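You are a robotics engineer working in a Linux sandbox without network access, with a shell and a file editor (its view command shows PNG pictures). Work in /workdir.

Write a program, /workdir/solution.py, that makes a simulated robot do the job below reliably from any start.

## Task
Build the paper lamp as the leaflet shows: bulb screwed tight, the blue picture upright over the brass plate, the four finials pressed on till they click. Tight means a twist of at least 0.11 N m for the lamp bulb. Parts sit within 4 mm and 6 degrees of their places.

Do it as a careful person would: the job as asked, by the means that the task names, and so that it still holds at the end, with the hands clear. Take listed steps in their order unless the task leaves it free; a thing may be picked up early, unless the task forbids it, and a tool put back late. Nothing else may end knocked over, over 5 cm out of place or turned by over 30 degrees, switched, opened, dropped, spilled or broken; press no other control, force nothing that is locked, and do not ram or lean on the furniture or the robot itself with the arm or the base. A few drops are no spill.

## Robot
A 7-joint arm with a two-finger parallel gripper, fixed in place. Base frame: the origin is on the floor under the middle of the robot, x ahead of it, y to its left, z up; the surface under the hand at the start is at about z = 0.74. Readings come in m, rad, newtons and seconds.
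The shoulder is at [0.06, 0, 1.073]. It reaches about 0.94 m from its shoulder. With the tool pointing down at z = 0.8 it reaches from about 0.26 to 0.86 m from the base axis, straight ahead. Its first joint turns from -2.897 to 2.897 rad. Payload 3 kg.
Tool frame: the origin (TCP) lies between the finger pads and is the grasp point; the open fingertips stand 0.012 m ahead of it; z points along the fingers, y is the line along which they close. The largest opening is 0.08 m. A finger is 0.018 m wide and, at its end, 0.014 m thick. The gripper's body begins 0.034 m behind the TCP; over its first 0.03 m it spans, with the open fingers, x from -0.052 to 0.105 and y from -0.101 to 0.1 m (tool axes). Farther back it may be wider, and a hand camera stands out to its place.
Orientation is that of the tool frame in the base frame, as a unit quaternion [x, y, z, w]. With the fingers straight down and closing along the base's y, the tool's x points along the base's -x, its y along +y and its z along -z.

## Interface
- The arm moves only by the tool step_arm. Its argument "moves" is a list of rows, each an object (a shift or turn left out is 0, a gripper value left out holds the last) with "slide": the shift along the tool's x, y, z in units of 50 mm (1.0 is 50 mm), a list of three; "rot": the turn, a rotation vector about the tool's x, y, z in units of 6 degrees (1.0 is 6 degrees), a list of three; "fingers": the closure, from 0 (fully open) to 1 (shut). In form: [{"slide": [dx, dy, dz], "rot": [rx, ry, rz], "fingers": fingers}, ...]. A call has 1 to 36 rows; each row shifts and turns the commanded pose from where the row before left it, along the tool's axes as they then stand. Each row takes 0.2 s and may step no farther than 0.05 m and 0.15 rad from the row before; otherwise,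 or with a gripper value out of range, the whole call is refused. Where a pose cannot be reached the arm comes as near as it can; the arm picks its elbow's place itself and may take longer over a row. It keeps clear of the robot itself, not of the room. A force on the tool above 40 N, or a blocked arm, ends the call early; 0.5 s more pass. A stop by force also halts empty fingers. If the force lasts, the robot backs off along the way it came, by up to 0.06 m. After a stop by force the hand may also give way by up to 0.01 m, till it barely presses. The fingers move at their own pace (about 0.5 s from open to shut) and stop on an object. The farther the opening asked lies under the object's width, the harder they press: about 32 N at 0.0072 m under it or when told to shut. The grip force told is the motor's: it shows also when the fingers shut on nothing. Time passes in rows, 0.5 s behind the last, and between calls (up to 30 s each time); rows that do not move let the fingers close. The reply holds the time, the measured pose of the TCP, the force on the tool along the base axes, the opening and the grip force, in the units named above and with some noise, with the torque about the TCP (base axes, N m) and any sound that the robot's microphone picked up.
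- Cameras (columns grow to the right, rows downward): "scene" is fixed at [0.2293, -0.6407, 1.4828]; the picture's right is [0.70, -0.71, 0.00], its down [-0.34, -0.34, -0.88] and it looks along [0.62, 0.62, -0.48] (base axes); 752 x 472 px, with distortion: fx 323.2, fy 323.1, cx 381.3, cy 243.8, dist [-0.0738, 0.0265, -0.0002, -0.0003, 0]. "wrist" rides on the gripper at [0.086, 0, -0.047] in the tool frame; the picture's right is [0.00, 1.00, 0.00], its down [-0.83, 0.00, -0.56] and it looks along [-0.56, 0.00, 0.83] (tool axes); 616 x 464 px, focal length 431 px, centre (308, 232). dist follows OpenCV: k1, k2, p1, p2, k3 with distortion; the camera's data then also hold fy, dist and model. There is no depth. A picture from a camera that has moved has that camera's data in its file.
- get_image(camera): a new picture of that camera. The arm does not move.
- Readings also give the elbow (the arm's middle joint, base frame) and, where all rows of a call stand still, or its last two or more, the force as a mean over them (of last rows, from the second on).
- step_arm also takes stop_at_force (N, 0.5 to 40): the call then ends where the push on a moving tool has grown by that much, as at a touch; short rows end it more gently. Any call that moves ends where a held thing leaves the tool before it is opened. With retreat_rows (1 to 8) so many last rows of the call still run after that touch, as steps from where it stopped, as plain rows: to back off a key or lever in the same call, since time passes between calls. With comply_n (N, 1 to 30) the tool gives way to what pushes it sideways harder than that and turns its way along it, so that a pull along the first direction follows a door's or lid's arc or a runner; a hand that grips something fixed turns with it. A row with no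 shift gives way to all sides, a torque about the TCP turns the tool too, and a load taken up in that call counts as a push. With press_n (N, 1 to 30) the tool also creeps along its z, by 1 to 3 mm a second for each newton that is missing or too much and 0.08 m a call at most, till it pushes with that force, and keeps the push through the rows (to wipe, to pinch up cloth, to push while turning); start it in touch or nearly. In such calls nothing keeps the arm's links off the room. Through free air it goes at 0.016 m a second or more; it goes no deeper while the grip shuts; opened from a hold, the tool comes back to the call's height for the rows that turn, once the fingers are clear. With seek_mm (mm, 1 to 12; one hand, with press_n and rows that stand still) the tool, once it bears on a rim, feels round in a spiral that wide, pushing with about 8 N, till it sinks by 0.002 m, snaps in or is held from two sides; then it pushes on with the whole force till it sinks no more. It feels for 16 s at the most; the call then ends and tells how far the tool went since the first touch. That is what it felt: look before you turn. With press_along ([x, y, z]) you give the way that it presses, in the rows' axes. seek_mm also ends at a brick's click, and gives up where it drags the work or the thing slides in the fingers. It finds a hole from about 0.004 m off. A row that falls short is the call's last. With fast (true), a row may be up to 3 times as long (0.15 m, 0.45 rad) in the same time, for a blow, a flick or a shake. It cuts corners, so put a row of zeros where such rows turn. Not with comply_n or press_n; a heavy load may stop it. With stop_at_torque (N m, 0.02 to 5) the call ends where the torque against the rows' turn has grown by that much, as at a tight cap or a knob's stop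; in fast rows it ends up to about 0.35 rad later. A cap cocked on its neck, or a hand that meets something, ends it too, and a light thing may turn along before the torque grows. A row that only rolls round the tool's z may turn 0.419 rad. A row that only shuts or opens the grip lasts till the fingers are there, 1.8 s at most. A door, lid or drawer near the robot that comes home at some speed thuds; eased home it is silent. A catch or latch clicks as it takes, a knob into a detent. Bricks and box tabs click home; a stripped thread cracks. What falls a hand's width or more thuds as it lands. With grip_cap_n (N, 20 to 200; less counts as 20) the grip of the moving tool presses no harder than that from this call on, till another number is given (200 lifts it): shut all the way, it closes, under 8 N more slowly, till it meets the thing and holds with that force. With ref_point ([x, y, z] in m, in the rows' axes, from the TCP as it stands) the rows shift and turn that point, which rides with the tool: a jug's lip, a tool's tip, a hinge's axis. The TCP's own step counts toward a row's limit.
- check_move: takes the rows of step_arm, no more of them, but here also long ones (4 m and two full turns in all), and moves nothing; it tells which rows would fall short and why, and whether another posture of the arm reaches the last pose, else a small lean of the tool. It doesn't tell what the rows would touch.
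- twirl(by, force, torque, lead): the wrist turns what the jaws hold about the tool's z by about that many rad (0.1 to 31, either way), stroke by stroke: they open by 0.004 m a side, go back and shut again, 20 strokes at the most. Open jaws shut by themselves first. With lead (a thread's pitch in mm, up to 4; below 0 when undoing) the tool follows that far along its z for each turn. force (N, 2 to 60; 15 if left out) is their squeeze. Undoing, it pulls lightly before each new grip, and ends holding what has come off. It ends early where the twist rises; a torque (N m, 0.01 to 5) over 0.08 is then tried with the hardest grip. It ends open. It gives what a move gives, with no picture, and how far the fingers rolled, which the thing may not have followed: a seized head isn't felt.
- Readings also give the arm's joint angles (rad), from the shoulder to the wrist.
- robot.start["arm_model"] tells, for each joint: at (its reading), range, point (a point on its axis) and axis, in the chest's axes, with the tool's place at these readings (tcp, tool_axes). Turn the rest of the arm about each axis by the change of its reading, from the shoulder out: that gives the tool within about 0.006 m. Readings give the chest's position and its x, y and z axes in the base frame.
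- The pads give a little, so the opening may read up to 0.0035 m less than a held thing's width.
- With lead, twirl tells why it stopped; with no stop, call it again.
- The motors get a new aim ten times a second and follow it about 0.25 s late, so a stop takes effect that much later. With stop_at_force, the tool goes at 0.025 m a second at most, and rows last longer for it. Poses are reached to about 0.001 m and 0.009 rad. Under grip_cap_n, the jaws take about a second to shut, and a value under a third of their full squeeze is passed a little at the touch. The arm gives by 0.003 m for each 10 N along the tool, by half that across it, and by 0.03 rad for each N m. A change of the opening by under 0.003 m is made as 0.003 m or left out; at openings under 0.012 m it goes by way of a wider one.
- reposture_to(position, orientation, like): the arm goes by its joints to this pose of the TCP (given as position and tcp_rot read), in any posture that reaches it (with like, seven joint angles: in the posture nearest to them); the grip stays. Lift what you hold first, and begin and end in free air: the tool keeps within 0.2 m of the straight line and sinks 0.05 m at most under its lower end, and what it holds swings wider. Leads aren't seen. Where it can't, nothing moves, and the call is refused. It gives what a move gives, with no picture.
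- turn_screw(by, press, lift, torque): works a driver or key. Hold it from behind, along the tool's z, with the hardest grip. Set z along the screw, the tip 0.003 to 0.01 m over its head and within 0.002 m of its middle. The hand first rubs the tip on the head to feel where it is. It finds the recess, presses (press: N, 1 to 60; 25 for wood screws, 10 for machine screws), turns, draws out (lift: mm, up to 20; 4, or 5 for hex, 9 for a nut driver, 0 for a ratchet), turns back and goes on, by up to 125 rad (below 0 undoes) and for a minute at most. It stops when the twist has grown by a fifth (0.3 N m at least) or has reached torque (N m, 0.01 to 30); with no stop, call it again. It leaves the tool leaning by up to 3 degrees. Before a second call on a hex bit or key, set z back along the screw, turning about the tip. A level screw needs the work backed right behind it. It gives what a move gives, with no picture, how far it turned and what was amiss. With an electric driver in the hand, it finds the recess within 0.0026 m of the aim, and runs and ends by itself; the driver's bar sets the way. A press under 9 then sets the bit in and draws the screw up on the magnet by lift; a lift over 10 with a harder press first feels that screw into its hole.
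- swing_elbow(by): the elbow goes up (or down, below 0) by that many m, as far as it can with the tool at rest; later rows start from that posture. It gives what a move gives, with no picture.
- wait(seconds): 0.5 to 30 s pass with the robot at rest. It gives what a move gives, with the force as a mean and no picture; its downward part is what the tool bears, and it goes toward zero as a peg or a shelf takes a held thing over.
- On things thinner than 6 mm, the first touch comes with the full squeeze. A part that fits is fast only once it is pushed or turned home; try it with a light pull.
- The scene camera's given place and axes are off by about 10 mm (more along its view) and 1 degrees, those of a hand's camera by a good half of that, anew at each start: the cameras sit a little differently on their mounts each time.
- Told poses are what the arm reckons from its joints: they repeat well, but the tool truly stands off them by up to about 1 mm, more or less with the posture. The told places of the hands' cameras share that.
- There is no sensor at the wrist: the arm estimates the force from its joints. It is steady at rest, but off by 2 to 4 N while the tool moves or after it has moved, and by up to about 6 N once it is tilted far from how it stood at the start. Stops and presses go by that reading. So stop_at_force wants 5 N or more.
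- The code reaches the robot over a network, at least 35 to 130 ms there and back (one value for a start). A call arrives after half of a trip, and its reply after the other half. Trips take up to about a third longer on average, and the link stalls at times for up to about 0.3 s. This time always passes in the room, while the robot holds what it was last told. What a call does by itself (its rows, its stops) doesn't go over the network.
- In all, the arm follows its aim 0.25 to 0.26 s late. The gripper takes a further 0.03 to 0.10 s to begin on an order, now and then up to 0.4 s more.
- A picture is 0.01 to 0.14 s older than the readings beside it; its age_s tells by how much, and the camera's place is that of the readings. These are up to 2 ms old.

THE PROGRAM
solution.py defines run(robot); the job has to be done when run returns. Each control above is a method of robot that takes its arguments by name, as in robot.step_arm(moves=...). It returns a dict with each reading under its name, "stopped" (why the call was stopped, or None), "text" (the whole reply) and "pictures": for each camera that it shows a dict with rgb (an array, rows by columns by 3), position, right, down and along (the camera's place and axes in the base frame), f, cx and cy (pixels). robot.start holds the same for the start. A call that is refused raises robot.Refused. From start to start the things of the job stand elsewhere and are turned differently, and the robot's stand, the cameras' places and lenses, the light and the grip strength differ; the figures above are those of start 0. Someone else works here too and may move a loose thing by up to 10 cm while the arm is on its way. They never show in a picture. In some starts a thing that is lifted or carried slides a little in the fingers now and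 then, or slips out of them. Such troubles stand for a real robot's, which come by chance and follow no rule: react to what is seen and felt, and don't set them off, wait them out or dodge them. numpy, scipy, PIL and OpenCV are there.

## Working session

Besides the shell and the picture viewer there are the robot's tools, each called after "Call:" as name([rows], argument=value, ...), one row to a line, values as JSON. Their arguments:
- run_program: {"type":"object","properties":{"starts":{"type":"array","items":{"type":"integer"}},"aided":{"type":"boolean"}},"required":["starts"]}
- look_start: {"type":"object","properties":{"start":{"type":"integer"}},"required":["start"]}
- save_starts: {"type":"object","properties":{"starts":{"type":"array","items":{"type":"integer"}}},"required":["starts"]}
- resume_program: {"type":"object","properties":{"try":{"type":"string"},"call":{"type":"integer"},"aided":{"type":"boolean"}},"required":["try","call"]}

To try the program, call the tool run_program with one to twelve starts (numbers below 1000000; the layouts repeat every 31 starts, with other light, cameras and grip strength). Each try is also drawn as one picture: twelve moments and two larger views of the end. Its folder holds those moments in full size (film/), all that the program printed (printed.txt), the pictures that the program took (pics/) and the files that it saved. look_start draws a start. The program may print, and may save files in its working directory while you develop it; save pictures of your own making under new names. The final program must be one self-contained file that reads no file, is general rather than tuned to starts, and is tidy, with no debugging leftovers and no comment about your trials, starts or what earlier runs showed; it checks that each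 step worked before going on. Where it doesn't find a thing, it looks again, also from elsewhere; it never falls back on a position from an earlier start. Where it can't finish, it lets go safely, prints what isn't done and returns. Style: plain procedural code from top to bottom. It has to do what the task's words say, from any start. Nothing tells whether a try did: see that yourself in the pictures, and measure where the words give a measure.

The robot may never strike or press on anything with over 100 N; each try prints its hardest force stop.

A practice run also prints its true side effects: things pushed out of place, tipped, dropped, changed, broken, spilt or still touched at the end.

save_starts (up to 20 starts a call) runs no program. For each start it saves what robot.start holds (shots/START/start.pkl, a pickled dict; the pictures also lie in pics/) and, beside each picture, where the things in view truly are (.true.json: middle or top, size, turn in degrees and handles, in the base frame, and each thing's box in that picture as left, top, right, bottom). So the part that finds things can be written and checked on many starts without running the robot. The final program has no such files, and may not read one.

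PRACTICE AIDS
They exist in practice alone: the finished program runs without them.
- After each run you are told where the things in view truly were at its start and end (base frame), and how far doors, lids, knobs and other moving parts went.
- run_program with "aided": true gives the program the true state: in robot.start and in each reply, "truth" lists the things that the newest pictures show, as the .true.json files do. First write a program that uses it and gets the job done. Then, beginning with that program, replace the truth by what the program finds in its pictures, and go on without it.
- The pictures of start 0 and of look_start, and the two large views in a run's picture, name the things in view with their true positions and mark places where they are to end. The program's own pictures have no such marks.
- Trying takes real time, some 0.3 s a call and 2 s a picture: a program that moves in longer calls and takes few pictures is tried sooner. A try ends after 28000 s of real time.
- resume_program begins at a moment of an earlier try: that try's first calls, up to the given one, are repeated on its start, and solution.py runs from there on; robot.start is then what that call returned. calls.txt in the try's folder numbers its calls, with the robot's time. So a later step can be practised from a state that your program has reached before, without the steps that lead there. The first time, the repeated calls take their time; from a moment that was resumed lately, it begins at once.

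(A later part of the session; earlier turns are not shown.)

```bash
cd /workdir; cat src/20_move.py src/30_see.py
```

```text
# ---------------------------------------------------------------- moving

def call(control, **arguments):
    """Calls one of the robot's controls, and sees that the load is still in the hand."""
    try:
        STATE["reply"] = getattr(STATE["robot"], control)(**arguments)
    except STATE["robot"].Refused as refusal:
        raise NoWay(f"the robot refused a move ({refusal})")
    text = STATE["reply"]["text"]
    STATE["clicks"] = max(STATE["clicks"] + text.count("snap") - text.count("pop"), 0)
    if STATE["load"] and opening() < 0.5 * STATE["width"]:
        (name, held), STATE["load"], STATE["aim"] = STATE["load"], None, measured()
        if opening() > 0.003 and name in POSTS:
            STATE.update(load=(name, held @ shift(-Z * 0.03)), width=opening())
            raise Trouble("the post has slid down to its peg")
        if opening() > 0.003:       # it may still hang by a thinner part
            nudge(-Z * 0.025, 0.002, stop_at_force=5)
        fingers(STATE["open"])
        raise Trouble(f"the {kind_of(name)} slipped out of the fingers")
    return STATE["reply"]


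def measured():
    return pose_of(Rotation.from_quat(STATE["reply"]["tcp_rot"]).as_matrix(), STATE["reply"]["position"])


def opening():
    return STATE["reply"]["grip_width"]


def slide(goal, step=0.025, **options):
    """Moves the tool in a straight line, step metres to a row. Tells whether it got there unstopped."""
    start = STATE["aim"]
    way = goal[:3, 3] - start[:3, 3]
    swing = Rotation.from_matrix(start[:3, :3].T @ goal[:3, :3]).as_rotvec()
    count = int(max(np.linalg.norm(way) / step, np.linalg.norm(swing) / min(4 * step, 0.12))) + 1
    rows = [{"slide": (way / count / 0.05 @ (start @ turn(swing * row / count))[:3, :3]).tolist(),
             "rot": (swing / count / (6 * DEG)).tolist()} for row in range(count)]
    for first in range(0, count, 36):
        stopped = call("step_arm", moves=rows[first:first + 36], **options)["stopped"]
        if stopped:
            break
    arrived = not stopped and np.linalg.norm(measured()[:3, 3] - goal[:3, 3]) < 0.004
    STATE["aim"] = goal if arrived else measured()
    return arrived


def nudge(way, step=0.025, **options):
    return slide(shift(way) @ STATE["aim"], step, **options)


def fingers(width):
    """Opens or shuts the fingers, anew if a jolt has halted them. Returns the opening."""
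    for _ in range(3):
        if not call("step_arm", moves=[{"fingers": float(np.clip(1 - width / 0.08, 0, 1))}])["stopped"]:
            break
        STATE["aim"] = measured()
    return opening()


def sweep(start, end):
    return np.linspace(start, end, int(np.abs(end - start).max() / 0.04) + 3)


def sweep_gap(chain):
    """The clearance of the arm as it swings from posture to posture."""
    joints = np.vstack([sweep(*leg) for leg in zip(chain, chain[1:])])
    return min(hand_gap(forward(joints)[0], opening(), load=STATE["load"]).min(), arm_gap(joints).min())


def levelled(start, end):
    """A chain of postures from start to end that keeps the tool from sinking under both."""
    chain = np.linspace(start, end, 2 + int(np.abs(end - start).max() / 0.5))
    tools = forward(chain)[0]
    tools[:, 2, 3] = np.maximum(tools[:, 2, 3], tools[[0, -1], 2, 3].min())
    return np.clip(inverse(tools, chain)[0], *ARM["limits"].T)


def raised(joints, height):
    """A posture with the tool raised to a height, and drawn aside if need be; None if there is no free way up."""
    pose = forward(joints[None])[0][0]
    if pose[2, 3] > height - 0.02:
        return joints
    yaws, rise = np.arange(8) * 45 * DEG, Z * (height - pose[2, 3])
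    asides = np.array([np.zeros(3)] + [size * heading(yaw) for size in (0.03, 0.07, 0.12, 0.18) for yaw in yaws])
    lines = np.array([[shift((aside + rise) * part) @ pose for part in np.linspace(0, 1, 16)] for aside in asides])
    results, errors = inverse(lines[:, -1], np.tile(joints, (len(lines), 1)), 15)
    room = np.minimum(results - ARM["limits"][:, 0], ARM["limits"][:, 1] - results).min(1)
    usable = np.flatnonzero((errors < 0.002) & (results[:, 3] > 0.75) & (room > 0.06))
    if not len(usable):
        return None
    gap = hand_gap(lines[usable].reshape(-1, 4, 4), opening(), load=STATE["load"]).reshape(len(usable), -1)
    free = gap.min(1) > np.minimum(gap[:, 0] - 0.001, 0.002)
    cost = np.linalg.norm(asides[usable], axis=1) + 10 * np.maximum(np.minimum(gap[:, 0], 0.012) - gap.min(1), 0)
    return results[usable[np.where(free, cost, np.inf).argmin()]] if free.any() else None


def route(start, end):
    """A chain of postures from over start to over end, as low as may be, along which the arm can swing freely."""
    over, best, best_gap = [start, end], None, 0.006
    wanted_gap = min(0.008 + 0.04 * np.abs(end - start).max(), 0.03)
    for height in (0, 0.86, 0.92, 0.98, 1.04, 1.1, 1.16, 1.22, 1.3):
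        for index, joints in enumerate((start, end)):
            higher = raised(joints, height)
            over[index] = over[index] if higher is None else higher
        for chain in (list(over), levelled(*over)):
            gap = sweep_gap(chain)
            if gap > wanted_gap:
                return chain
            if gap > best_gap:
                best, best_gap = chain, gap
    if best is None:
        raise NoWay("the arm has no free route")
    return best


def swing_to(end, pose=None, halvings=4):
    """Goes to a posture by the joints; in halves if the tool would stray far, or if the robot finds no way."""
    start = np.array(STATE["reply"]["joint angles"])
    tools = forward(sweep(start, end))[0]
    places, pose = tools[:, :3, 3], tools[-1] if pose is None else pose
    stray = np.linalg.norm(places - np.linspace(places[0], places[-1], len(places)), axis=1).max()
    if stray < 0.12 and places[:, 2].min() > min(places[0, 2], places[-1, 2]) - 0.03:
        with suppress(NoWay):
            stopped = call("reposture_to", position=pose[:3, 3].tolist(), like=end.tolist(),
                           orientation=Rotation.from_matrix(pose[:3, :3]).as_quat().tolist())["stopped"]
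            STATE["aim"] = measured() if stopped else pose
            if stopped and apart(measured(), pose) > 0.01:
                raise Trouble(f"the arm was stopped on its way ({stopped})")
            return
    if halvings == 0:
        raise NoWay("the robot finds no way to swing its arm")
    swing_to((start + end) / 2, None, halvings - 1)
    swing_to(end, pose, halvings - 1)


def travel(pose, joints):
    """Brings the tool through free air to a pose, with these joint angles."""
    start = np.array(STATE["reply"]["joint angles"])
    chain = route(start, joints)
    rise, fall = np.diff(forward(np.array([start, chain[0], joints, chain[-1]]))[0][:, :3, 3], axis=0)[::2]
    if np.linalg.norm(rise) > 0.001:
        nudge(rise, 0.04)
    for posture in chain[1:-1]:
        swing_to(posture)
    swing_to(chain[-1], shift(fall) @ pose)
    if np.linalg.norm(fall) > 0.001 and not slide(pose, 0.03) and STATE["reply"]["stopped"]:
        raise Trouble("the hand met something on its way down")


# ---------------------------------------------------------------- pictures

# What each material looks like beside the table: (brightness, warmth, likeness to mahogany).
PALETTE = {"black": (0, 0, 1), "dark": (0.25, 0, 1), "steel": (0.5, -0.2, 0), "brass": (0.6, 1, 0), "wood": (1, 1, 0),
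           "table": (1, 0, 0), "white": (1.6, -0.3, 0)}


def ramp(values, low, high):
    return np.clip((values - low) / (high - low), 0, 1)


def look():
    """A new picture of the wrist camera, with its colours taken relative to the table's."""
    call("wait", seconds=0.7)
    picture = STATE["robot"].get_image(camera="wrist")["pictures"]["wrist"]
    rgb = cv2.GaussianBlur(picture["rgb"].astype(np.float32), (0, 0), 0.8)
    rgb /= CAMERA.setdefault("cast", unit(np.median(rgb[:340].reshape(-1, 3), 0)))
    red, green, blue = (rgb / np.percentile(rgb.mean(2), 65)).transpose(2, 0, 1)
    total = red + green + blue + 0.15
    dark = ramp((red - 1.6 * green + 0.6 * blue) / total, 0.02, 0.045)
    sombre = np.maximum(dark, ramp(total, 0.65, 0.45))
    told = camera_pose(picture)
    return {"told": told, "focal": picture["f"], "centre": np.array([picture["cx"], picture["cy"]]) - 0.5,
            "tool": told @ invert(CAMERA["mount"]), "opening": opening(), "load": STATE["load"],
            "tones": np.dstack([total / 3, 1.5 * (red - blue), sombre]), "dark": dark, "sombre": sombre,
            "wood": ramp((green - blue) / total, 0.02, 0.05) * ramp(red - blue, 0.1, 0.2) * (1 - dark),
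            "brass": ramp((green - blue) / total, 0.06, 0.15) * ramp(red - blue, 0.1, 0.25),
            "white": ramp((blue - red) / total, 0, 0.06) * ramp(total, 1.5, 3),
            "blue": ramp((blue - red) / total, 0.04, 0.12)}


def camera_pose(picture):
    axes = np.array([picture["right"], picture["down"], picture["along"]]).T
    return pose_of(Rotation.from_matrix(axes).as_matrix(), picture["position"])


def eye_of(view):
    return view["told"] @ CAMERA["error"]


def project(view, points):
    local = apply(invert(eye_of(view)), points)
    return view["centre"] + view["focal"] * local[..., :2] / np.maximum(local[..., 2:], 1e-3)


def sample(image, pixels):
    pixels = np.clip(pixels, -9, 9999).astype(np.float32)
    return cv2.remap(image, pixels[..., 0], pixels[..., 1], cv2.INTER_LINEAR, borderMode=cv2.BORDER_REPLICATE)


def in_picture(view, pixels, margin=4):
    return ((pixels > margin) & (pixels < np.array(view["dark"].shape[::-1]) - margin)).all(-1)


def scenery(view, things):
    """The boxes of the known things, the load and the fingers, with some things put elsewhere or (None) left out.

    Returns their poses, half sizes and colours, and for each the name of its thing and its number there.
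    """
    load = {view["load"][0]: view["tool"] @ view["load"][1]} if view["load"] else {}
    things = {name: pose for name, pose in {**WORLD, **load, **things}.items()
              if pose is not None and kind_of(name) in CREASES}
    parts = [boxes_of(SHAPES[kind_of(name)], pose) for name, pose in things.items()]
    parts.append(boxes_of(finger_shape(view["opening"]), view["tool"]))
    owners = [(name, index) for name in things for index in range(len(SOLIDS[kind_of(name)]))]
    colours = [PALETTE[SOLIDS[kind_of(name)][index][0]] for name, index in owners] + [PALETTE["black"]] * 4
    poses, halves = map(np.concatenate, zip(*parts))
    return poses, halves, np.array(colours), owners


def first_hit(view, boxes, points, own=None):
    """Follows the rays to points: how far beyond each it meets a box other than its own, and that box's colour."""
    poses, halves, colours, _ = boxes
    eye = eye_of(view)[:3, 3]
    starts = np.einsum("bji,bj->bi", poses[:, :3, :3], eye - poses[:, :3, 3])
    ways = (unit(points - eye) @ poses[:, :3, :3]).transpose(1, 0, 2) + 1e-12
    front = ((-np.sign(ways) * halves - starts) / ways).max(2)
    back = ((np.sign(ways) * halves - starts) / ways).min(2)
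    depth = np.where((front < back) & (back > 0), front, np.inf)
    if own is not None:
        depth[np.arange(len(points)), own] = np.inf
    beyond = depth.min(1) - np.linalg.norm(points - eye, axis=1)
    return beyond, np.where(np.isinf(beyond)[:, None], PALETTE["table"], colours[depth.argmin(1)])


def face_values(view, image, name, face, across, up):
    """An image's values on a grid over a thing's face (which looks along -y), masked where the view misses it."""
    xs, zs = np.meshgrid(across, up)
    points = apply(face, np.dstack([xs, 0 * xs, zs]))
    pixels = project(view, points)
    seen = first_hit(view, scenery(view, {name: None}), points.reshape(-1, 3))[0].reshape(xs.shape) > 0
    seen &= in_picture(view, pixels) & (unit(points - eye_of(view)[:3, 3]) @ face[:3, 1] > 0.2)
    return np.ma.array(sample(image, pixels), mask=~seen)


# ---------------------------------------------------------------- fitting a thing's outline

def creases(solids):
    """Points along the convex edges: place, stretch of edge, the normals of the two faces, and the solid's number."""
    rows = []
    for index, (_, grid) in enumerate(solids):
        faces = unit(np.cross(grid[:-1, 1:] - grid[1:, :-1], grid[1:, 1:] - grid[:-1, :-1]))
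        for edges in ((grid[1:-1, :-1], grid[1:-1, 1:], faces[1:], faces[:-1]),
                      (grid[:-1, :-1], grid[1:, :-1], np.roll(faces, 1, 1), faces)):
            for start, end, left, right in zip(*(array.reshape(-1, 3) for array in edges)):
                if np.cross(left, right) @ (end - start) > 1e-7:
                    count = int(np.linalg.norm(end - start) / 0.004) + 1
                    stretch = (end - start) / count
                    rows += [(*(start + stretch * (k + 0.5)), *stretch, *left, *right, index) for k in range(count)]
    return np.split(np.array(rows), [3, 6, 9, 12], 1)


CREASES = {kind: creases(solids) for kind, solids in SOLIDS.items() if solids[0][0] != "table"}


def outline(view, things):
    """The outline of some things where it should show: points, normals in the picture, contrasts, pixel lengths."""
    boxes, eye, rows = scenery(view, things), eye_of(view), []
    for name, pose in things.items():
        points, stretches, left, right, solids = CREASES[kind_of(name)]
        rays = points - apply(invert(pose), eye[:3, 3])
        rim = ((left * rays).sum(1) > 0) != ((right * rays).sum(1) > 0)
        outward = unit(np.cross(stretches[rim], rays[rim]))
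        outward *= np.sign((outward * (left + right)[rim]).sum(1))[:, None]
        rows.append(np.c_[apply(pose, points[rim]), stretches[rim] @ pose[:3, :3].T, outward @ pose[:3, :3].T,
                          solids[rim] + boxes[3].index((name, 0))])
    rows = np.vstack(rows)
    points, stretches, outward, own = np.split(rows[in_picture(view, project(view, rows[:, :3]))], [3, 6, 9], 1)
    own = own[:, 0].astype(int)
    beyond, behind = first_hit(view, boxes, points + 0.0015 * outward, own)
    contrasts = boxes[2][own] - behind
    shows = (beyond > -0.0015) & (np.linalg.norm(contrasts, axis=1) > 0.1)
    if view["load"] and view["load"][0] in things:
        contrasts[np.isinf(beyond)] = 0
    lengths = np.linalg.norm(project(view, points + stretches) - project(view, points), axis=1)
    return points[shows], unit(outward[shows] @ eye[:3, :2]), contrasts[shows], lengths[shows]


def pad_outline(view):
    """Like outline, for the black pads on the fingers: their ends, and the seams where they meet the fingers."""
    half = view["opening"] / 2
    ends = [(0.009, side * (half + y), 0.0099, 0, -1) for side in (1, -1) for y in np.linspace(0.003, 0.007, 6)]
    seams = [(0.009, side * (half + 0.00935), z, side, 0) for side in (1, -1) for z in np.linspace(0.002, 0.006, 6)]
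    rows = np.array(ends + seams)
    rows = rows[in_picture(view, project(view, apply(view["tool"], rows[:, :3])))]
    return apply(view["tool"], rows[:, :3]), rows[:, 3:], np.tile(-X, (len(rows), 1)), np.full(len(rows), 12.0)


def find_edges(view, pixels, normals, contrasts, reach):
    """How far along its normal each pixel's edge lies, and how sure that edge is (0 to 1)."""
    steps = np.arange(-round(reach) - 1.5, round(reach) + 1.6, 0.5)
    line, aside = pixels[:, None] + steps[:, None] * normals[:, None], normals[:, None, ::-1] * (1.2, -1.2)
    tones = sum(sample(view["tones"], line + side * aside) for side in (-1, 0, 1)) / 3
    # The likeness to mahogany tells wood from shadow when far off; brightness places the edge more exactly.
    weights, drops = (1, 1, 3 if reach > 3 else 0.1), tones[:, :-4] - tones[:, 4:]
    as_expected = (drops * unit(contrasts * weights)[:, None]).sum(2)
    drop = np.where(contrasts.any(1)[:, None], as_expected, np.linalg.norm(drops[..., :2], axis=2))
    steps, each = steps[2:-2], np.arange(len(pixels))
    best = 1 + (drop * np.exp(-0.5 * (steps / reach) ** 2))[:, 1:-1].argmax(1)
    for _ in range(3):
        before, peak, after = drop[each, best - 1], drop[each, best], drop[each, best + 1]
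        offsets = steps[best] + 0.25 * np.clip((before - after) / np.minimum(before - 2 * peak + after, -1e-9), -2, 2)
        best = np.clip(best + np.argmax([before, peak, after], 0) - 1, 1, len(steps) - 2)
    return offsets, ramp(peak / (tones[each, best, 0] + 0.15), 0.03, 0.12) * (peak >= np.maximum(before, after))


def edge_rows(view, edges, spread, pivot):
    """A row for each outline point: its rates for shifts and turns of the things (6) and of the camera (6) and for a
    swelling of the outline, then the offset to its edge, the sureness, the length and the reach.

    All are in grains: a grain is a pixel far off and 0.4 mm close by, which is how well an edge can be told.
    """
    points, normals, contrasts, lengths = edges
    if not len(points):
        return np.zeros((0, 17))
    eye = eye_of(view)
    local = apply(invert(eye), points)
    grain = np.hypot(1, 0.0004 * view["focal"] / local[:, 2:])
    grains_per_metre = view["focal"] / local[:, 2:] / grain
    reach = np.clip(spread * np.median(grains_per_metre), 2.5, 40)
    offsets, sure = find_edges(view, project(view, points), normals * grain, contrasts, reach)
    seen = np.c_[normals, -(normals * local[:, :2]).sum(1) / local[:, 2]] * grains_per_metre
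    pull = seen @ eye[:3, :3].T @ pivot[:3, :3]
    return np.c_[pull, np.cross(apply(invert(pivot), points), pull), -seen, -np.cross(local, seen),
                 np.ones(len(points)), offsets, sure, lengths / grain[:, 0], np.full(len(points), reach)]


def fit(views, name, pose, freedom, spread, pivot=None, mount_freedom=(0,) * 6):
    """Draws a thing's outline onto the edges in the views, from up to spread metres off.

    freedom gives the likely shifts and turns in the pivot's axes (the thing's own, if left out), and
    mount_freedom those of the camera on its mount, for which the finger pads count too once they are
    within reach. Returns the pose, the share of the outline that was found, and the found length in grains.
    """
    pivot = pose if pivot is None else pivot
    start, error, change = pose, CAMERA["error"], np.zeros(13)
    stiffness = np.diag(np.maximum(np.r_[freedom, mount_freedom, 0.3], 1e-7) ** -2.0)
    for count in range(int(np.log2(spread / 0.001) * 1.5) + 2):
        things, within = with_parts(name, pose), spread * 0.63 ** count
        rows = np.vstack([edge_rows(view, outline(view, things), within, pivot @ shift(change[:3])) for view in views])
        if any(mount_freedom) and spread < 0.01:
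            pads = np.vstack([edge_rows(view, pad_outline(view), within, pivot) for view in views])
            pads[:, :6] = pads[:, 12] = 0
            rows = np.vstack([rows] + 3 * [pads])
        rates, (offsets, sure, lengths, reach), step = rows[:, :13], rows[:, 13:].T, np.zeros(13)
        change[12] = 0
        for scale in np.geomspace(1, 0.25, 5):
            weights = sure * np.minimum(lengths, 6) / 6 / (1 + ((offsets - rates @ step) / (scale * reach)) ** 2) ** 2
            step = np.linalg.solve(rates.T @ (rates * weights[:, None]) + stiffness,
                                   rates.T @ (weights * offsets) - stiffness @ change)
        change += step
        pose = pivot @ shift(change[:3]) @ turn(change[3:6]) @ invert(pivot) @ start
        CAMERA["error"] = error @ shift(change[6:9]) @ turn(change[9:12])
    found = lengths @ (sure * ramp(np.abs(offsets - rates @ step), 2, 1))
    return pose, found / max(lengths.sum(), 1), found


# ---------------------------------------------------------------- searching the table

# How each thing rests on the table: the colour and the half sizes of its plan, the height of that plan,
# its pose over the middle of the plan, and the number of turns that look alike in the plan but not in outline.
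RESTS = {
    "base": ("dark", (0.08, 0.08), 0.033, shift(Z * 0.033), [0]),
    "frame": ("dark", (0.075, 0.075), 0.012, np.eye(4), [0, 90]),
    "post rack": ("wood", (0.0225, 0.1), 0.024, shift(Z * 0.024), [0]),
    "panel rack": ("wood", (0.0675, 0.095), 0.028, shift(Z * 0.028), [0]),
    "block": ("wood", (0.025, 0.025), 0.024, shift(Z * 0.024), [0]),
    "leaflet": ("white", (0.215, 0.02), 0, shift(-Y * 0.02) @ turn(-X * 27 * DEG), [0]),
    "finial": ("brass", (0.015, 0.008), 0.009, shift((-0.015, 0, 0.009)) @ turn(Y * QUARTER), [0, 180]),
    "post": ("dark", (0.08, 0.01), 0.02, shift((-0.08, 0, 0.01)) @ turn(Y * QUARTER), [0, 180]),
    "bulb": ("white", (0.016, 0.016), 0.019, shift(Z * 0.019) @ turn(Y * 75 * DEG) @ shift(-Z * 0.047),
             range(0, 360, 30)),
}
ON_TABLE = (0.01, 0.01, 0.00005, 0, 0, 0.3)          # the freedom of a thing that may have moved
STEADY = (0.0003, 0.0003, 0.00005, 0, 0, 0.003)      # of one that should not have
PROPPED = (0.01, 0.01, 0.01, 0.1, 0.1, 0.3)          # and of a fallen post, whose end may lie on something


def open_ground(view, name):
    """The mask of the pixels that no known thing covers but the named one, or the rack on which a post may lie."""
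    mask = np.ones(view["dark"].shape, np.float32)
    left_out = [name, "post rack"] if name in POSTS else with_parts(name, np.eye(4))
    poses, halves, _, _ = scenery(view, dict.fromkeys(left_out))
    for pose, half in zip(poses, halves):
        corners = apply(pose, np.array([(*corner, side) for corner in CORNERS for side in (-1, 1)]) * (half + 0.002))
        if apply(invert(eye_of(view)), corners)[:, 2].min() > 0.01:
            cv2.fillConvexPoly(mask, cv2.convexHull(project(view, corners).round().astype(np.int32)), 0)
    return mask


def likely_places(views, name, count):
    """Matches a thing's plan with the table as seen from above; returns the best places, each as a level pose."""
    colour, half, height = RESTS[kind_of(name)][:3]
    cell = 0.002 if max(half) < 0.03 else 0.004
    xs, ys = np.meshgrid(np.arange(0.25, 1.15, cell), np.arange(-0.7, 0.9, cell), indexing="ij")
    grid, values, seen = np.dstack([xs, ys, 0 * xs + TABLE + height]), 0, 1e-6
    for view in views:
        pixels = project(view, grid)
        weight = sample(open_ground(view, name), pixels) * in_picture(view, pixels, 0)
        values, seen = values + weight * sample(view[colour], pixels), seen + weight
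    plan, size = (values / seen).astype(np.float32), int(np.hypot(*half) / cell) + 7
    offsets = np.dstack(np.mgrid[-size:size + 1, -size:size + 1]) * cell
    period = 2 * np.pi if name == "leaflet" else QUARTER if half[0] == half[1] else np.pi
    yaws, scores = np.arange(0, period, min(0.4, 1.5 * cell / max(half))), []
    for yaw in yaws:
        local = offsets @ turn(Z * yaw)[:2, :2]
        outside = (np.abs(local) - half).max(2)
        if name == "frame":
            outside = np.maximum(outside, 0.046 - np.abs(local).max(2))
        inner, outer = outside < 0, (outside > cell) & (outside < 5 * cell)
        if name == "leaflet":
            outer &= local[..., 1] < half[1]
        scores.append(cv2.filter2D(plan, -1, inner / inner.sum() - outer / outer.sum()))
    best = np.max(scores, 0) * (np.hypot(xs, ys) < 1.07)
    peaks = np.argwhere((best == ndimage.maximum_filter(best, 11)) & (best > 0.15))
    peaks = sorted(map(tuple, peaks), key=lambda peak: -best[peak])[:count]
    return [upright(xs[peak], ys[peak], TABLE, yaws[np.argmax([score[peak] for score in scores])]) for peak in peaks]


def fit_resting(views, name, place):
    """Fits a thing that rests at about this place, in each turn that its plan leaves open.

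    A finial may also stand; a post may also lie on its rack or, less likely, be propped up at one end.
    """
    _, half, _, rest, turns = RESTS[kind_of(name)]
    poses = [place @ turn(Z * angle * DEG) @ rest for angle in turns] + [place] * (name in FINIALS)
    starts = [(pose, ON_TABLE) for pose in poses]
    if name in POSTS:
        starts += [(shift(Z * height) @ pose, freedom) for pose in poses
                   for height, freedom in ((RACK_TOP - TABLE, ON_TABLE), (0.002, PROPPED), (0.015, PROPPED))]
    fits = [fit(views, name, pose, freedom, 0.005 + 0.08 * max(half), shift(place[:3, 3])) for pose, freedom in starts]
    return fits[np.argmax([result[2] * (0.85 if start[1] == PROPPED else 1) for result, start in zip(fits, starts)])]
```

```bash
cd /workdir; cat src/40_stock.py
```

```text
# ---------------------------------------------------------------- looking round

def aimed(eye, target, yaw):
    """The tool pose that has the camera at eye and looking at target, with the top of the picture towards yaw."""
    along = unit(np.subtract(target, eye))
    right = unit(np.cross(along, heading(yaw)))
    return pose_of(np.c_[right, np.cross(along, right), along], eye) @ invert(CAMERA["mount"])


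def look_from(tools, penalties=0):
    """Takes a picture from the best of some tool poses; the list is empty if the arm can take none of them."""
    try:
        index, joints = best_path([[tool] for tool in tools], penalties, opening(), load=STATE["load"])
        travel(tools[index], joints[0])
    except NoWay:
        return []
    return [look()]


def look_at(target, side, slope, distance):
    """Looks down at a point from about the given side (a yaw) and slope; upright hands are preferred."""
    choices = [(side + swing * DEG, slope + rise * DEG, roll * DEG)
               for swing in (0, -30, 30) for rise in (0, 12) for roll in (0, 45, -45, 80, -80, 135, -135, 180)]
    tools = [aimed(target + distance * (np.cos(up) * heading(yaw) + np.sin(up) * Z), target, yaw + roll)
             for yaw, up, roll in choices]
    penalties = [abs(yaw - side) + 2 * (up - slope) + 0.6 * abs(roll) for yaw, up, roll in choices]
    return look_from(tools, np.array(penalties))


def survey():
    """Pictures of the whole table from high above, from other viewpoints at each new attempt."""
    views = []
    for radius, bearing in ((0.52, 16), (0.54, -20), (0.78, -26), (0.8, -6), (0.8, 13), (0.8, 33), (0.62, 47)):
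        yaw = (bearing + wrap(7 * STATE["attempt"], 18)) * DEG
        target = 1.06 * radius * heading(yaw) + TABLE * Z
        tools = [aimed(radius * heading(yaw) + (1.3 - drop) * Z, target, yaw + roll)
                 for drop in (0, 0.08) for roll in (0, -0.5, 0.5)]
        views += look_from(tools, np.array([0, 0.3, 0.3, 1, 1.3, 1.3]))
    return views


def search(name, views):
    """Looks for a thing on the table in the views, and closer where they leave doubt. Tells whether it was found."""
    forget(name)
    finds, places, half = [], likely_places(views, name, 10), np.array([*RESTS[kind_of(name)][1], 0])
    reach = np.maximum(half, 0.2 * half.max())
    beside = [place @ shift(part * reach * way) for place in places[:4 if name == "panel rack" else 1]
              for part in (0.3, 0.6) for way in (X, -X, Y, -Y)]
    for place in places + beside:
        pose, share, length = fit_resting(views, name, place)
        room = gaps(*boxes_of(SHAPES[kind_of(name)], pose[None]), ("table", "unseen")).min()
        if share > 0.45 and length > 50 and room > -0.008:
            finds.append((share * length, pose))
            if share > 0.75 and length > 400:
                break
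    for evidence, pose in sorted(finds, key=lambda find: -find[0])[:3]:
        WORLD.update(with_parts(name, pose))
        if evidence > 250 or follow(name, look_at(pose[:3, 3], np.pi, 78 * DEG, 0.33)):
            return True
        forget(name)
    return False


def follow(name, views, spread=0.006, freedom=ON_TABLE):
    """Corrects the place of a thing that rests about where it was. Tells whether it is there."""
    if not views:
        return False
    pose, share, length = fit(views, name, WORLD[name], freedom, spread, shift(WORLD[name][:3, 3]))
    if share > 0.5 and length > 30:
        WORLD.update(with_parts(name, pose))
    return share > 0.5 and length > 30


def expect(name, views, spread=0.006):
    """Follows a thing that has to be there."""
    if not follow(name, views, spread):
        forget(name)
        raise Trouble(f"the {kind_of(name)} is not where it should be")


def calibrate(views):
    """Finds the base and, by seeing it from all round, the error of the camera's mount. Returns the new views."""
    places = likely_places(views, "base", 1)
    if not places:
        raise Trouble("the base is not to be seen")
    base = places[0] @ RESTS["base"][3]
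    sides = [(yaw_of(base) + side * QUARTER, 56 * DEG) for side in range(4)]
    sides.append((np.arctan2(base[1, 3], base[0, 3]), 88 * DEG))
    near = [view for side, slope in sides for view in look_at(base[:3, 3], side, slope, 0.38)]
    for spread, used in ((0.025, near), (0.008, near + views)):
        base = fit(used, "base", base, (0.02, 0.02, 0.0001, 0, 0, 0.1), spread, None, (0.01,) * 3 + (0.012,) * 3)[0]
    if len(near) < 4 or min(fit([view], "base", base, (0.001,) * 3 + (0,) * 3, 0.001)[1] for view in near) < 0.45:
        CAMERA["error"] = np.eye(4)
        raise Trouble("the views of the base do not agree")
    WORLD["base"] = base
    return near


def colour_share(views, colour, name, face, across, up):
    """How much of a patch on a face has a colour; nan if the views do not show it."""
    values = np.ma.concatenate([face_values(view, view[colour], name, face, across, up) for view in views])
    return values.mean() if values.count() > 0.4 * len(across) * len(up) else np.nan


def stripes(view, name, face):
    """How strongly a post's face is striped lengthwise, from -1 to 1; 0 if the view does not show it."""
    rows = np.ma.compress_rows(face_values(view, view["tones"][..., 0].copy(), name, face,
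                                           np.linspace(-0.0055, 0.0055, 12), np.linspace(0.04, 0.15, 50)))
    return np.clip((np.ptp(rows.mean(0)) / rows.mean() - 0.4) / 0.2, -1, 1) if len(rows) > 15 else 0


def turn_to_match(name, signs, pattern):
    """Turns a square thing by quarters so that the signs seen on its sides (-1 to 1) match a pattern."""
    scores = np.array([np.roll(pattern, count) @ np.nan_to_num(np.clip(signs, -1, 1)) for count in range(4)])
    WORLD[name] = WORLD[name] @ turn(Z * scores.argmax() * QUARTER)
    return np.diff(np.sort(scores))[-1] > 1.5


def faces_of(name, half):
    return [WORLD[name] @ turn(Z * side * QUARTER) @ shift(-Y * half) for side in range(4)]


def find_plate(views):
    """Turns the base so that its brass plate is on the one side that is not dark."""
    patch = np.linspace(-0.025, 0.025, 20), np.linspace(-0.02, -0.01, 5)
    for side in range(4):
        shares = np.array([colour_share(views, "sombre", "base", face, *patch) for face in faces_of("base", 0.08)])
        if turn_to_match("base", (0.6 - shares) / 0.2, (1, -1, -1, -1)):
            return
        views = views + look_at(WORLD["base"][:3, 3], yaw_of(WORLD["base"]) + (side - 1.3) * QUARTER, 45 * DEG, 0.3)
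    raise Trouble("the brass plate is not to be seen")


def find_grooves(names):
    """Turns the posts that stand in the rack so that their two grooved faces are where they are seen."""
    views, rack = [], WORLD["post rack"]
    CARRIES["post rack"] = {name: invert(rack) @ WORLD[name] for name in names}
    near, signs = yaw_of(rack) + np.pi * (rack[:3, 0] @ rack[:3, 3] > 0), np.zeros((len(names), 4))
    for side, distance in ((45, 0.3), (-45, 0.3), (35, 0.24), (-35, 0.24), (135, 0.3), (-135, 0.3)):
        for view in look_at(apply(rack, Z * 0.09), near + side * DEG, 45 * DEG, distance):
            if follow("post rack", [view]):
                views.append(view)
                signs += [[stripes(view, name, face) for face in faces_of(name, 0.01)] for name in names]
        if len(views) > 1 and follow("post rack", views):
            if all([turn_to_match(name, sign, (-1, 1, 1, -1)) for name, sign in zip(names, signs)]):
                return
    raise Trouble("the grooves of the posts are not to be made out")


def find_picture():
    """Turns the panels' faces to the robot, as they stand in their rack, and finds the blue one."""
    rack, views = WORLD["panel rack"], []
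    WORLD.update(with_parts("panel rack", rack @ turn(Z * np.pi * (rack[:3, 1] @ rack[:3, 3] < 0))))
    patch = np.linspace(-0.04, 0.04, 12), np.linspace(0.1, 0.14, 8)
    for side, slope in ((-90, 50), (-60, 65), (90, 60)):
        views += look_at(apply(rack, Z * 0.09), yaw_of(WORLD["panel rack"]) + side * DEG, slope * DEG, 0.34)
        if not views:
            continue
        shares = np.array([np.nan_to_num([colour_share(views, "blue", name, face, *patch)
                                          for face in faces_of(name, 0)[::2]]).max() for name in PANELS])
        if np.diff(np.sort(shares))[-1] > 0.3:
            STATE["picture"] = PANELS[shares.argmax()]
            return
    raise Trouble("the blue picture is not to be seen")


def ground_covered():
    """Points a centimetre apart where there surely is table: the rectangle round the kit, square to the fixed racks."""
    rack, names = WORLD["post rack"], ("leaflet", "frame", "panel rack", "post rack", "block", "base")
    corners = apply(invert(rack), np.vstack([apply(WORLD[name], np.c_[CORNERS * SHAPES[name][0][1][:2], np.zeros(4)])
                                             for name in names]))
    low, high = corners.min(0) + 0.03, corners.max(0) - 0.03
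    return apply(rack, np.mgrid[low[0]:high[0]:0.01, low[1]:high[1]:0.01, :1].reshape(3, -1).T) * (1, 1, 0)


def take_stock():
    """Calibrates the camera and finds everything on the table."""
    for name in [name for name in WORLD if kind_of(name) in CREASES]:
        del WORLD[name]
    WORLD["unseen"] = shift((0.83, 0, TABLE))
    fingers(0.05)
    views = survey()
    views += calibrate(views)
    for name in ("leaflet", "frame", "panel rack", "post rack", "block", "bulb", *FINIALS):
        if not search(name, views):
            raise Trouble(f"the {kind_of(name)} is not to be seen")
        if name == "post rack":
            del WORLD["unseen"]
    STATE["ground"] = ground_covered()
    find_plate(views)
    find_grooves(POSTS)
    find_picture()


def find_again(name, views):
    """Looks for a thing where it was last, and then all over the table."""
    home = WORLD[name] = HOMES[name]
    near = look_at(apply(home, SHAPES[kind_of(name)][0][0]), np.pi, 70 * DEG, 0.33)
    if name in POSTS + PANELS:
        found = not on_table(name, home) and sits_right(name, views + near, 0.015)
    else:
        found = follow(name, near, 0.012) if on_table(name, home) else not inspect([name])
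    if not found and (name in PANELS or not search(name, views + near)):
        forget(name)
        HOMES[name] = home
    elif name == "base":
        base = WORLD["base"] @ turn(Z * QUARTER * round((yaw_of(home) - yaw_of(WORLD["base"])) / QUARTER))
        WORLD.update(with_parts("base", base))


def look_again():
    """Finds the loose things anew, after one of them was not where it should be."""
    views = survey()
    for name in ("base", "frame", "bulb", *FINIALS, *lying(POSTS)):
        if name in WORLD and name not in BUILT and not (on_table(name, WORLD[name]) and follow(name, views)):
            forget(name)
    for name in ("base", *PARTS):
        if name not in WORLD and name not in BUILT:
            find_again(name, views)
    if "base" not in WORLD:
        raise Trouble("the base is not to be seen")


def sits_right(name, views, play=0.005):
    """Whether the views show a part in its seat of the lamp, or in its rack."""
    pose, share, length = fit(views, name, WORLD[name], (0.001,) * 3 + (play,) * 3, 0.002 + 0.2 * play)
    needed = 0.33 if name in FINIALS else 0.5       # a finial's foot mirrors the dark frame and shows no edge
    return share > needed and length > 25 and apart(pose, WORLD[name]) < 0.004


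def inspect(names):
    """Looks at the lamp from side after side till some parts have shown in their seats. Returns the missing ones."""
    missing = set()
    for side, slope in ((180, 62), (125, 55), (235, 55), (180, 40)):
        views = look_at(apply(WORLD["base"], Z * (0.1 if len(BUILT) > 1 else 0)), side * DEG, slope * DEG, 0.36)
        if views:
            names = [name for name in names if not sits_right(name, views)] if follow("base", views) else names
            missing |= {name for name in names if outline(views[0], {name: WORLD[name]})[3].sum() > 40}
        if not names:
            break
    return [name for name in names if name in missing]
```

```bash
cd /workdir; cat src/50_handle.py
```

```text
# ---------------------------------------------------------------- taking and putting

# How each kind is held: the height of the grip on its axis, its width there, the room for the open
# fingers, and the turns about its axis and the pitches (degrees) that the hand may take.
GRIPS = {
    "base": (0.0155, 0.032, 0.02, range(0, 360, 30), (0, 15, 30)),
    "bulb": (0.047, 0.038, 0.018, (0, 180), (25, 35, 45, 55, 65, 75, 85)),
    "post": (0.152, 0.02, 0.016, (0, 90, 180, 270), (0, 15, 30, 45, 60, 75, 90)),
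    "panel": (0.136, 0.005, 0.025, (0, 180), (0, 10, 20)),
    "frame": (0.048, 0.014, 0.026, (0, 180), (0, 15, 30)),
    "finial": (0.013, 0.018, 0.016, (0, 180), (0, 15, 45, 60, 75, 90, 105)),
}
# How far each kind goes down from its first touch of the lamp to its seat.
DEPTHS = {"bulb": 0.011, "post": 0.016, "panel": 0.16, "frame": 0.023, "finial": 0.011}
HOVER = 0.032     # how high over that first touch the load is brought before it is lowered
LOOSE = 0.002     # how high a finial stays on its peg until it is pressed
# Where the load feels for its way in, from the place where that should be.
RINGS = ((0, [0]), (0.002, [90, 270, 0, 180]), (0, [0]), (0.003, [45, 225, 135, 315]), (0.004, [90, 270, 0, 180]))
TAPS = [size * heading(yaw * DEG) for size, yaws in RINGS for yaw in yaws]
# Things that lie: the height of their middle on the axis, and the ways to hold them if they only have to be moved,
# the surest first: the place along the axis, the opening, and the skews and rolls (degrees) that the hand may take.
LYING = {
    "finial": (0.015, [(0, 0.034, (0, 15, -15), [0]), (0.001, 0.05, (90, 75, 105), [0]), (-0.002, 0.026, [0], [0]),
                       (-0.001, 0.044, (30, 45, 60, -30, -45, -60), [0])]),
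    "bulb": (0.047, [(0, 0.056, (0, 15, -15), [0]), (0, 0.052, (0, 15, -15, 30, -30), (0, 10, -10, 20, -20)),
                     (-0.014, 0.08, [90], [0]), (0, 0.052, (42, -42), (0, 12, -12))]),
    "post": (0.08, [(along / 1000, 0.036, [0], (0, 10, -10, 20, -20))
                    for along in (0, -20, 20, -35, 35, -50, 50, -70, 70)]),
}


def on_table(name, pose):
    return kind_of(name) in RESTS and (pose[2, 2] < 0.9 if name in POSTS else pose[2, 3] < TABLE + 0.05)


def lying(names):
    return [name for name in names if name in WORLD and kind_of(name) in LYING and on_table(name, WORLD[name])]


def open_width(name):
    return sum(GRIPS[kind_of(name)][1:3])


def clear_of_table(name, grip, width):
    """A grip, raised till the tips of the open fingers clear the table, or the rack if a post lies on it."""
    tool = WORLD[name] @ grip
    floor = RACK_TOP if name in POSTS and tool[2, 3] > RACK_TOP + 0.005 else TABLE
    lowest = apply(tool, np.c_[CORNERS * (0.009, width / 2 + 0.014), np.full(4, 0.012)])[:, 2].min()
    return invert(WORLD[name]) @ shift(Z * max(floor + 0.002 - lowest, 0)) @ tool


def grips_for(name):
    """The tool poses, in a part's own axes, by which it can be taken and set in its seat."""
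    height, _, _, spins, pitches = GRIPS[kind_of(name)]
    pitches = np.unique([pitches, np.negative(pitches)]) * DEG
    heights = np.maximum(height, 0.0035 + 0.012 * np.abs(np.cos(pitches)) + 0.009 * np.abs(np.sin(pitches)))
    if kind_of(name) == "finial" and WORLD[name][2, 2] > 0.9:
        spins, heights = range(0, 360, 45), heights + 0.001
    ahead = shift(X * 0.007 * (kind_of(name) == "panel"))      # so the hand's back and its camera clear the pegs
    grips = [from_above(Z * height, spin * DEG, pitch) @ ahead
             for spin in spins for pitch, height in zip(pitches, heights)]
    return [clear_of_table(name, grip, open_width(name)) for grip in grips if (WORLD[name] @ grip)[2, 2] < -0.3]


def middle_of(name):
    """A level pose in the middle of a lying finial or post, or of the bulb's globe, heading along its axis."""
    pose = WORLD[name]
    return upright(*apply(pose, Z * LYING[kind_of(name)][0]), np.arctan2(pose[1, 2], pose[0, 2]))


def shifting_grips(name):
    """Sets of grips by which a lying thing can be moved, each with its opening; the surest come first."""
    middle = invert(WORLD[name]) @ middle_of(name)
    for along, width, skews, rolls in LYING[kind_of(name)][1]:
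        grips = [middle @ from_above(X * along, (skew + side) * DEG, pitch * DEG) @ turn(X * roll * DEG)
                 for skew in skews for side in (0, 180) for pitch in range(-45, 46, 15) for roll in rolls]
        yield [clear_of_table(name, grip, width) for grip in grips], width


def tip_grips(width):
    """Grips on the bulb by the fingertips, which reach farthest: random ones, drawn ever closer round the roomiest."""
    limits = np.array([42 * DEG, 60 * DEG, 30 * DEG, 0.006])      # skew, pitch, roll, offset along the pads
    rows = np.c_[DICE.uniform(-limits, limits, (1500, 4)), np.arange(1500) % 2 * np.pi]
    for count in range(14):
        tools = middle_of("bulb") @ [from_above(0 * Z, skew + side, pitch) @ turn(X * roll) @ shift((offset, 0, -0.012))
                                     for skew, pitch, roll, offset, side in rows]
        joints, cost = postures(tools[:, None])
        gap = np.minimum(hand_gap(tools, width, ["bulb"]), arm_gap(joints[:, 0], ["bulb"]))
        best = np.argsort(np.where(np.isfinite(cost), -gap, np.inf))[:40]
        rows = np.tile(rows[best], (8, 1))
        rows[40:, :4] = np.clip(rows[40:, :4] + DICE.normal(0, 0.2 * 0.8 ** count * limits, (280, 4)), -limits, limits)
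    return invert(WORLD["bulb"]) @ tools[best]


def take_path(tool):
    """The hand comes along its fingers, or from straight above if they do not close level; then it lifts."""
    back = Z if abs(tool[2, 1]) > 0.05 else -tool[:3, 2]
    return [shift(back * way) @ tool for way in (0.07, 0.035, 0.015, 0)] + [shift(Z * 0.04) @ tool]


def drawn_back(tool, way):
    """The open hand draws back along its fingers, but always upward, so that they stay off the lamp."""
    return shift(way * unit(np.r_[-tool[:2, 2], max(-tool[2, 2], 0.25)])) @ tool


def put_path(tool, depth):
    down = [shift(Z * height) @ tool for height in (depth + HOVER, depth / 2, 0)]
    return down + [drawn_back(tool, 0.03), drawn_back(tool, 0.06)]


def leaning(tools):
    return np.arccos(np.clip([-tool[2, 2] for tool in tools], -1, 1))


def rate_takes(tools, width, skip):
    joints, cost = rate_paths([take_path(tool) for tool in tools], width, skip)
    return joints, cost + leaning(tools) + sum(np.abs(tools - miss).max((1, 2)) < 0.1 for miss in MISSES)


def rate_puts(tools, width, depth, skip):
    joints, cost = rate_paths([put_path(tool, depth) for tool in tools], width, skip)
    return joints, cost + 0.5 * leaning(tools)


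def best_transfer(name, grips, width, goals, depth, penalties=0):
    """The best way to bring a thing to one of some goals: the cost, the grip, the joints before it, which goal."""
    joints, take_cost = rate_takes([WORLD[name] @ grip for grip in grips], width, [name])
    cost = np.full((len(grips), len(goals)), np.inf)
    for index in np.flatnonzero(np.isfinite(take_cost)):
        there, put_cost = rate_puts([goal @ grips[index] for goal in goals], width, depth, [name])
        cost[index] = take_cost[index] + put_cost + 0.1 * np.abs(there[:, 0] - joints[index, -1]).max(1) + penalties
    index, goal = np.unravel_index(cost.argmin(), cost.shape)
    return cost[index, goal], grips[index], joints[index, 0], goal


def take(name, grip, width, joints, anyhow=False, lift=0.04):
    """Goes to a thing, looks whether it is still there, grips it and lifts it; anyhow, if it only has to be moved."""
    planned, middle = WORLD[name], middle_of(name) if anyhow else None
    fingers(width)
    travel(take_path(planned @ grip)[0], joints)
    if on_table(name, planned):
        expect(name, [look()])
    elif kind_of(name) != "panel":
        follow(name, [look()], 0.003, STEADY)
    if apart(planned, WORLD[name]) > 0.006 or angle_between(planned, WORLD[name]) > 12 * DEG:
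        raise Trouble(f"the {kind_of(name)} has moved")
    if anyhow:      # the hand keeps its planned attitude
        grip = invert(WORLD[name]) @ shift((middle_of(name) - middle)[:3, 3]) @ planned @ grip
    far, near, _, tool, _ = take_path(WORLD[name] @ grip)
    slide(near)
    arrived = slide(tool, 0.005, stop_at_force=10)
    if not arrived or not -0.0045 < fingers(0) - GRIPS[kind_of(name)][1] < (width if anyhow else 0.0025):
        MISSES.append(tool)
        fingers(width)
        slide(far)
        raise Trouble(f"the fingers did not get hold of the {kind_of(name)}")
    held = invert(measured()) @ WORLD[name]
    held[1, 3] = invert(grip)[1, 3]
    STATE.update(load=(name, pose_of(invert(grip)[:3, :3], held[:3, 3])), width=opening(), open=width)
    forget(name)
    nudge(Z * lift, 0.01)


def check_load(view):
    """Corrects the pose of an upright load, which may have swung between the pads, or slid down as it hangs or hung.

    Tells whether the view shows how the load sits.
    """
    name, held = STATE["load"]
    tool, pose, kind = view["tool"], view["tool"] @ held, kind_of(name)
    level = upright(*tool[:3, 3], np.arctan2(-tool[0, 1], tool[1, 1]))
    # A post is seen too nearly end on to tell its height; touch tells that.
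    play, steps = (0, 0) if kind == "post" else (0.001, 10 if kind == "panel" else 4)
    downs = [-Z, -pose[:3, :3] @ HOMES[name][2, :3]] if kind in ("bulb", "finial") else [-Z]
    slides = [0 * Z] + [0.003 * (step + 1) * down for down in downs for step in range(steps)]
    freedom = play / 2, 0.0003, play, 0.002, 0.0005, 0.0005
    fits = [fit([view], name, shift(way) @ pose, freedom, 0.004, level) for way in slides]
    fits.append(fit([view], name, pose, (0.001, 0.0003, 3 * play, 0.002, 0.03, 0.0005), 0.012, level))
    doubts = [min(5 * np.linalg.norm(way), 0.08) for way in slides] + [0.15 + 40 / (fits[-1][2] + 1)]
    pose, share, _ = fits[np.argmax([share - doubt for (_, share, _), doubt in zip(fits, doubts)])]
    if share > 0.5:
        STATE["load"] = view["load"] = name, invert(tool) @ pose
    return share > 0.5


def check_hang(view):
    """Corrects the pose of a post that hangs by its peg, and may do so askew."""
    (name, held), tool = STATE["load"], view["tool"]
    level = upright(*apply(tool, Z * 0.01), np.arctan2(-tool[0, 1], tool[1, 1]))
    fits = [fit([view], name, shift(Z * way) @ tool @ held, (0.003, 0.0003, 0.002, 0.03, 0.03, 0.03), 0.008, level)
            for way in np.linspace(-0.009, 0.009, 7)]
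    STATE["load"] = name, invert(tool) @ max(fits, key=lambda result: result[1])[0]


def check_hold():
    """Sets a panel back in its slot if it has slid far down in the fingers as it was lifted."""
    name, held = STATE["load"]
    check_load(look())
    if apart(held, STATE["load"][1]) > 0.012:
        lower(HOMES[name])
        let_go(HOMES[name])
        raise Trouble("the panel has slid in the fingers")
    STATE["load"] = name, held


def tool_for(pose):
    return pose @ invert(STATE["load"][1])


def height_over(goal):
    return measured()[2, 3] - tool_for(goal)[2, 3]


def hover_over(goal, depth):
    path = put_path(tool_for(goal), depth)
    joints, cost = postures(np.array([path]))
    if np.isinf(cost[0]):
        raise NoWay("the arm does not reach")
    travel(path[0], joints[0, 0])


def gauge_post(goal):
    """Touches a post down beside its hole, which tells how far it has slid down in the fingers."""
    name, held = STATE["load"]
    nudge(Z * (0.045 - height_over(goal)), 0.005)
    slide(tool_for(goal @ shift((0.005, 0.005, 0.045))), 0.005)
    if not nudge(-Z * 0.035, 0.001, stop_at_force=5):
        STATE["load"] = name, held @ shift(Z * (DEPTHS["post"] - height_over(goal)))


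def enter(goal, depth, floor):
    """Taps round a seat till the load goes in, down to floor over its goal at the most. Tells whether it did."""
    rim = depth + 0.008
    for count, aside in enumerate(TAPS):
        target = goal @ shift(aside)
        slide(tool_for(shift(Z * (rim + 0.008)) @ target), 0.005, stop_at_force=8)
        for _ in range(3):
            miss = (target - measured() @ STATE["load"][1])[:3, 3]
            nudge(miss * (0.7, 0.7, 0) - Z * 0.002, 0.003)
        unstopped = nudge(Z * (floor - height_over(goal)), 0.001, stop_at_force=5)
        if unstopped or height_over(goal) < depth - min(depth / 7, 0.006):
            return True
        if count == 0 and STATE["load"][0] in POSTS:
            gauge_post(goal)
        rim = height_over(goal) + 0.002
        nudge(Z * 0.008, 0.004)
    return False


def lower(goal):
    """Lowers the load till it bears on something, more firmly if that is too early. Returns how high it stays."""
    for force in (6, 9, 13):
        if height_over(goal) < 0.02 or nudge(Z * (0.012 - height_over(goal)), 0.004, stop_at_force=force):
            nudge(-Z * (height_over(goal) + 0.008), 0.001, stop_at_force=force)
        if height_over(goal) < 0.0025:
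            break
    return height_over(goal)


def insert(goal, depth):
    """Feels the load into a seat, or lifts it clear again. Tells whether it is in."""
    if enter(goal, depth, max(depth - 0.012, 0.001)) and abs(lower(goal)) < min(0.7 * depth, 0.032):
        return True
    nudge(Z * (depth + HOVER - height_over(goal)), 0.005, stop_at_force=15)
    return False


def all_clicked():
    """Whether as many finials have been heard to snap on, and not to pop off again, as sit on the lamp."""
    return STATE["clicks"] >= sum(name in BUILT for name in FINIALS)


def press_down(forces):
    """Pushes straight down, ever harder, till the click is heard."""
    for force in forces:
        if not all_clicked():
            nudge(-Z * (0.004 + 0.0007 * force), 0.001, stop_at_force=force)


def push_home(name):
    """Pushes on the top of a finial with the end of a finger."""
    tools = [from_above(apply(WORLD[name], Z * 0.0335), yaw * DEG, pitch * DEG) @ shift((0, 0.006, -0.012))
             for yaw in range(0, 360, 30) for pitch in (0, 10)]
    index, joints = best_path([take_path(tool) for tool in tools], 3 * leaning(tools), 0, [name])
    fingers(0)
    travel(shift(Z * 0.03) @ tools[index], joints[1])
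    if not nudge(-Z * 0.036, 0.002, stop_at_force=6):
        press_down((20, 30))
    nudge(Z * 0.04, 0.01)


def secure_finials():
    """Pushes on the finials of the lamp, the newest first, till all have clicked. Tells whether they have."""
    for name in reversed(BUILT):
        if name in FINIALS and not all_clicked():
            with suppress(Trouble):
                push_home(name)
    return all_clicked()


def let_go(pose):
    """Opens the fingers and draws them back, leaving the load at a pose."""
    name, STATE["load"] = STATE["load"][0], None
    WORLD.update(with_parts(name, pose))
    fingers(STATE["open"])
    slide(drawn_back(STATE["aim"], 0.06), 0.015)


def put_down(goal):
    """Sets the load on the table, and sees where it comes to rest."""
    name = STATE["load"][0]
    hover_over(goal, 0)
    lower(goal)
    let_go(goal)
    expect(name, look_at(goal[:3, 3], np.pi, 75 * DEG, 0.36) if name in ("base", "frame") else [look()], 0.012)


def sight_seat(seat):
    """Brings the load over a seat of the lamp and looks at both; where the lamp does not show, also from elsewhere."""
    name = STATE["load"][0]
    kind = kind_of(name)
    hover_over(WORLD["base"] @ seat, DEPTHS[kind])
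    view = look()
    if not check_load(view) and kind == "finial" and STATE["attempt"] < 3:
        raise Trouble("the finial has shifted in the fingers")
    if kind == "finial":
        follow("base", [view], 0.004, STEADY)
    elif kind != "frame" and not follow("base", [view]):       # the frame hides the lamp from the camera
        expect("base", look_at(WORLD["base"][:3, 3], np.pi, 60 * DEG, 0.4))
        hover_over(WORLD["base"] @ seat, DEPTHS[kind])


def park(seat):
    """Leaves the finial in the hand loose on a peg, to be taken again from above."""
    sight_seat(seat)
    goal = shift(Z * LOOSE) @ WORLD["base"] @ seat
    if not enter(goal, DEPTHS["finial"] - LOOSE, 0.0015):
        raise Trouble("the finial does not go onto its peg")
    let_go(goal)


def stand_aside():
    """Stands the finial in the hand on the table, where it topples if it has swung. Tells whether there was a way."""
    name = STATE["load"][0]
    goals = open_places(name)
    costs = rate_puts([tool_for(goal) for goal in goals], STATE["open"], 0, ())[1]
    if np.isinf(costs.min()):
        return False
    goal = goals[costs.argmin()]
    hover_over(goal, 0)
    lower(goal)
    let_go(goal)
    search(name, [view for side in (135, 225) for view in look_at(goal[:3, 3], side * DEG, 62 * DEG, 0.27)])
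    return True


def put_back():
    """Returns the load to where it was taken from; a finial that was upright rather goes on the table."""
    name = STATE["load"][0]
    home = HOMES[name]
    if name in FINIALS and home[2, 2] > 0.9:
        if not stand_aside():
            park(invert(WORLD["base"]) @ shift(-Z * LOOSE) @ home)
    elif on_table(name, home):
        put_down(home)
    else:
        depth = 0.016 if kind_of(name) == "post" else 0.022
        hover_over(home, depth)
        if name in POSTS and opening() < 0.01:
            check_hang(look())
        else:
            check_load(look())
        if not insert(home, depth):
            raise Trouble(f"the {kind_of(name)} does not go back into its rack")
        let_go(home)


def put_in(seat):
    """Sets the load in a seat of the lamp, and sees that it stays there; a finial has to click."""
    name = STATE["load"][0]
    kind = kind_of(name)
    for _ in range(2):
        sight_seat(seat)
        if insert(WORLD["base"] @ seat, DEPTHS[kind]):
            break
    else:
        raise Trouble(f"the {kind} does not go into its seat")
    BUILT[name] = seat
    if kind == "finial":
        press_down((14, 20))
    let_go(WORLD["base"] @ seat)
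    seated = secure_finials() if kind == "finial" else not inspect([name])
    if not seated:
        del BUILT[name]
        forget(name)
        raise Trouble(f"the {kind} is not fast in its seat")
```

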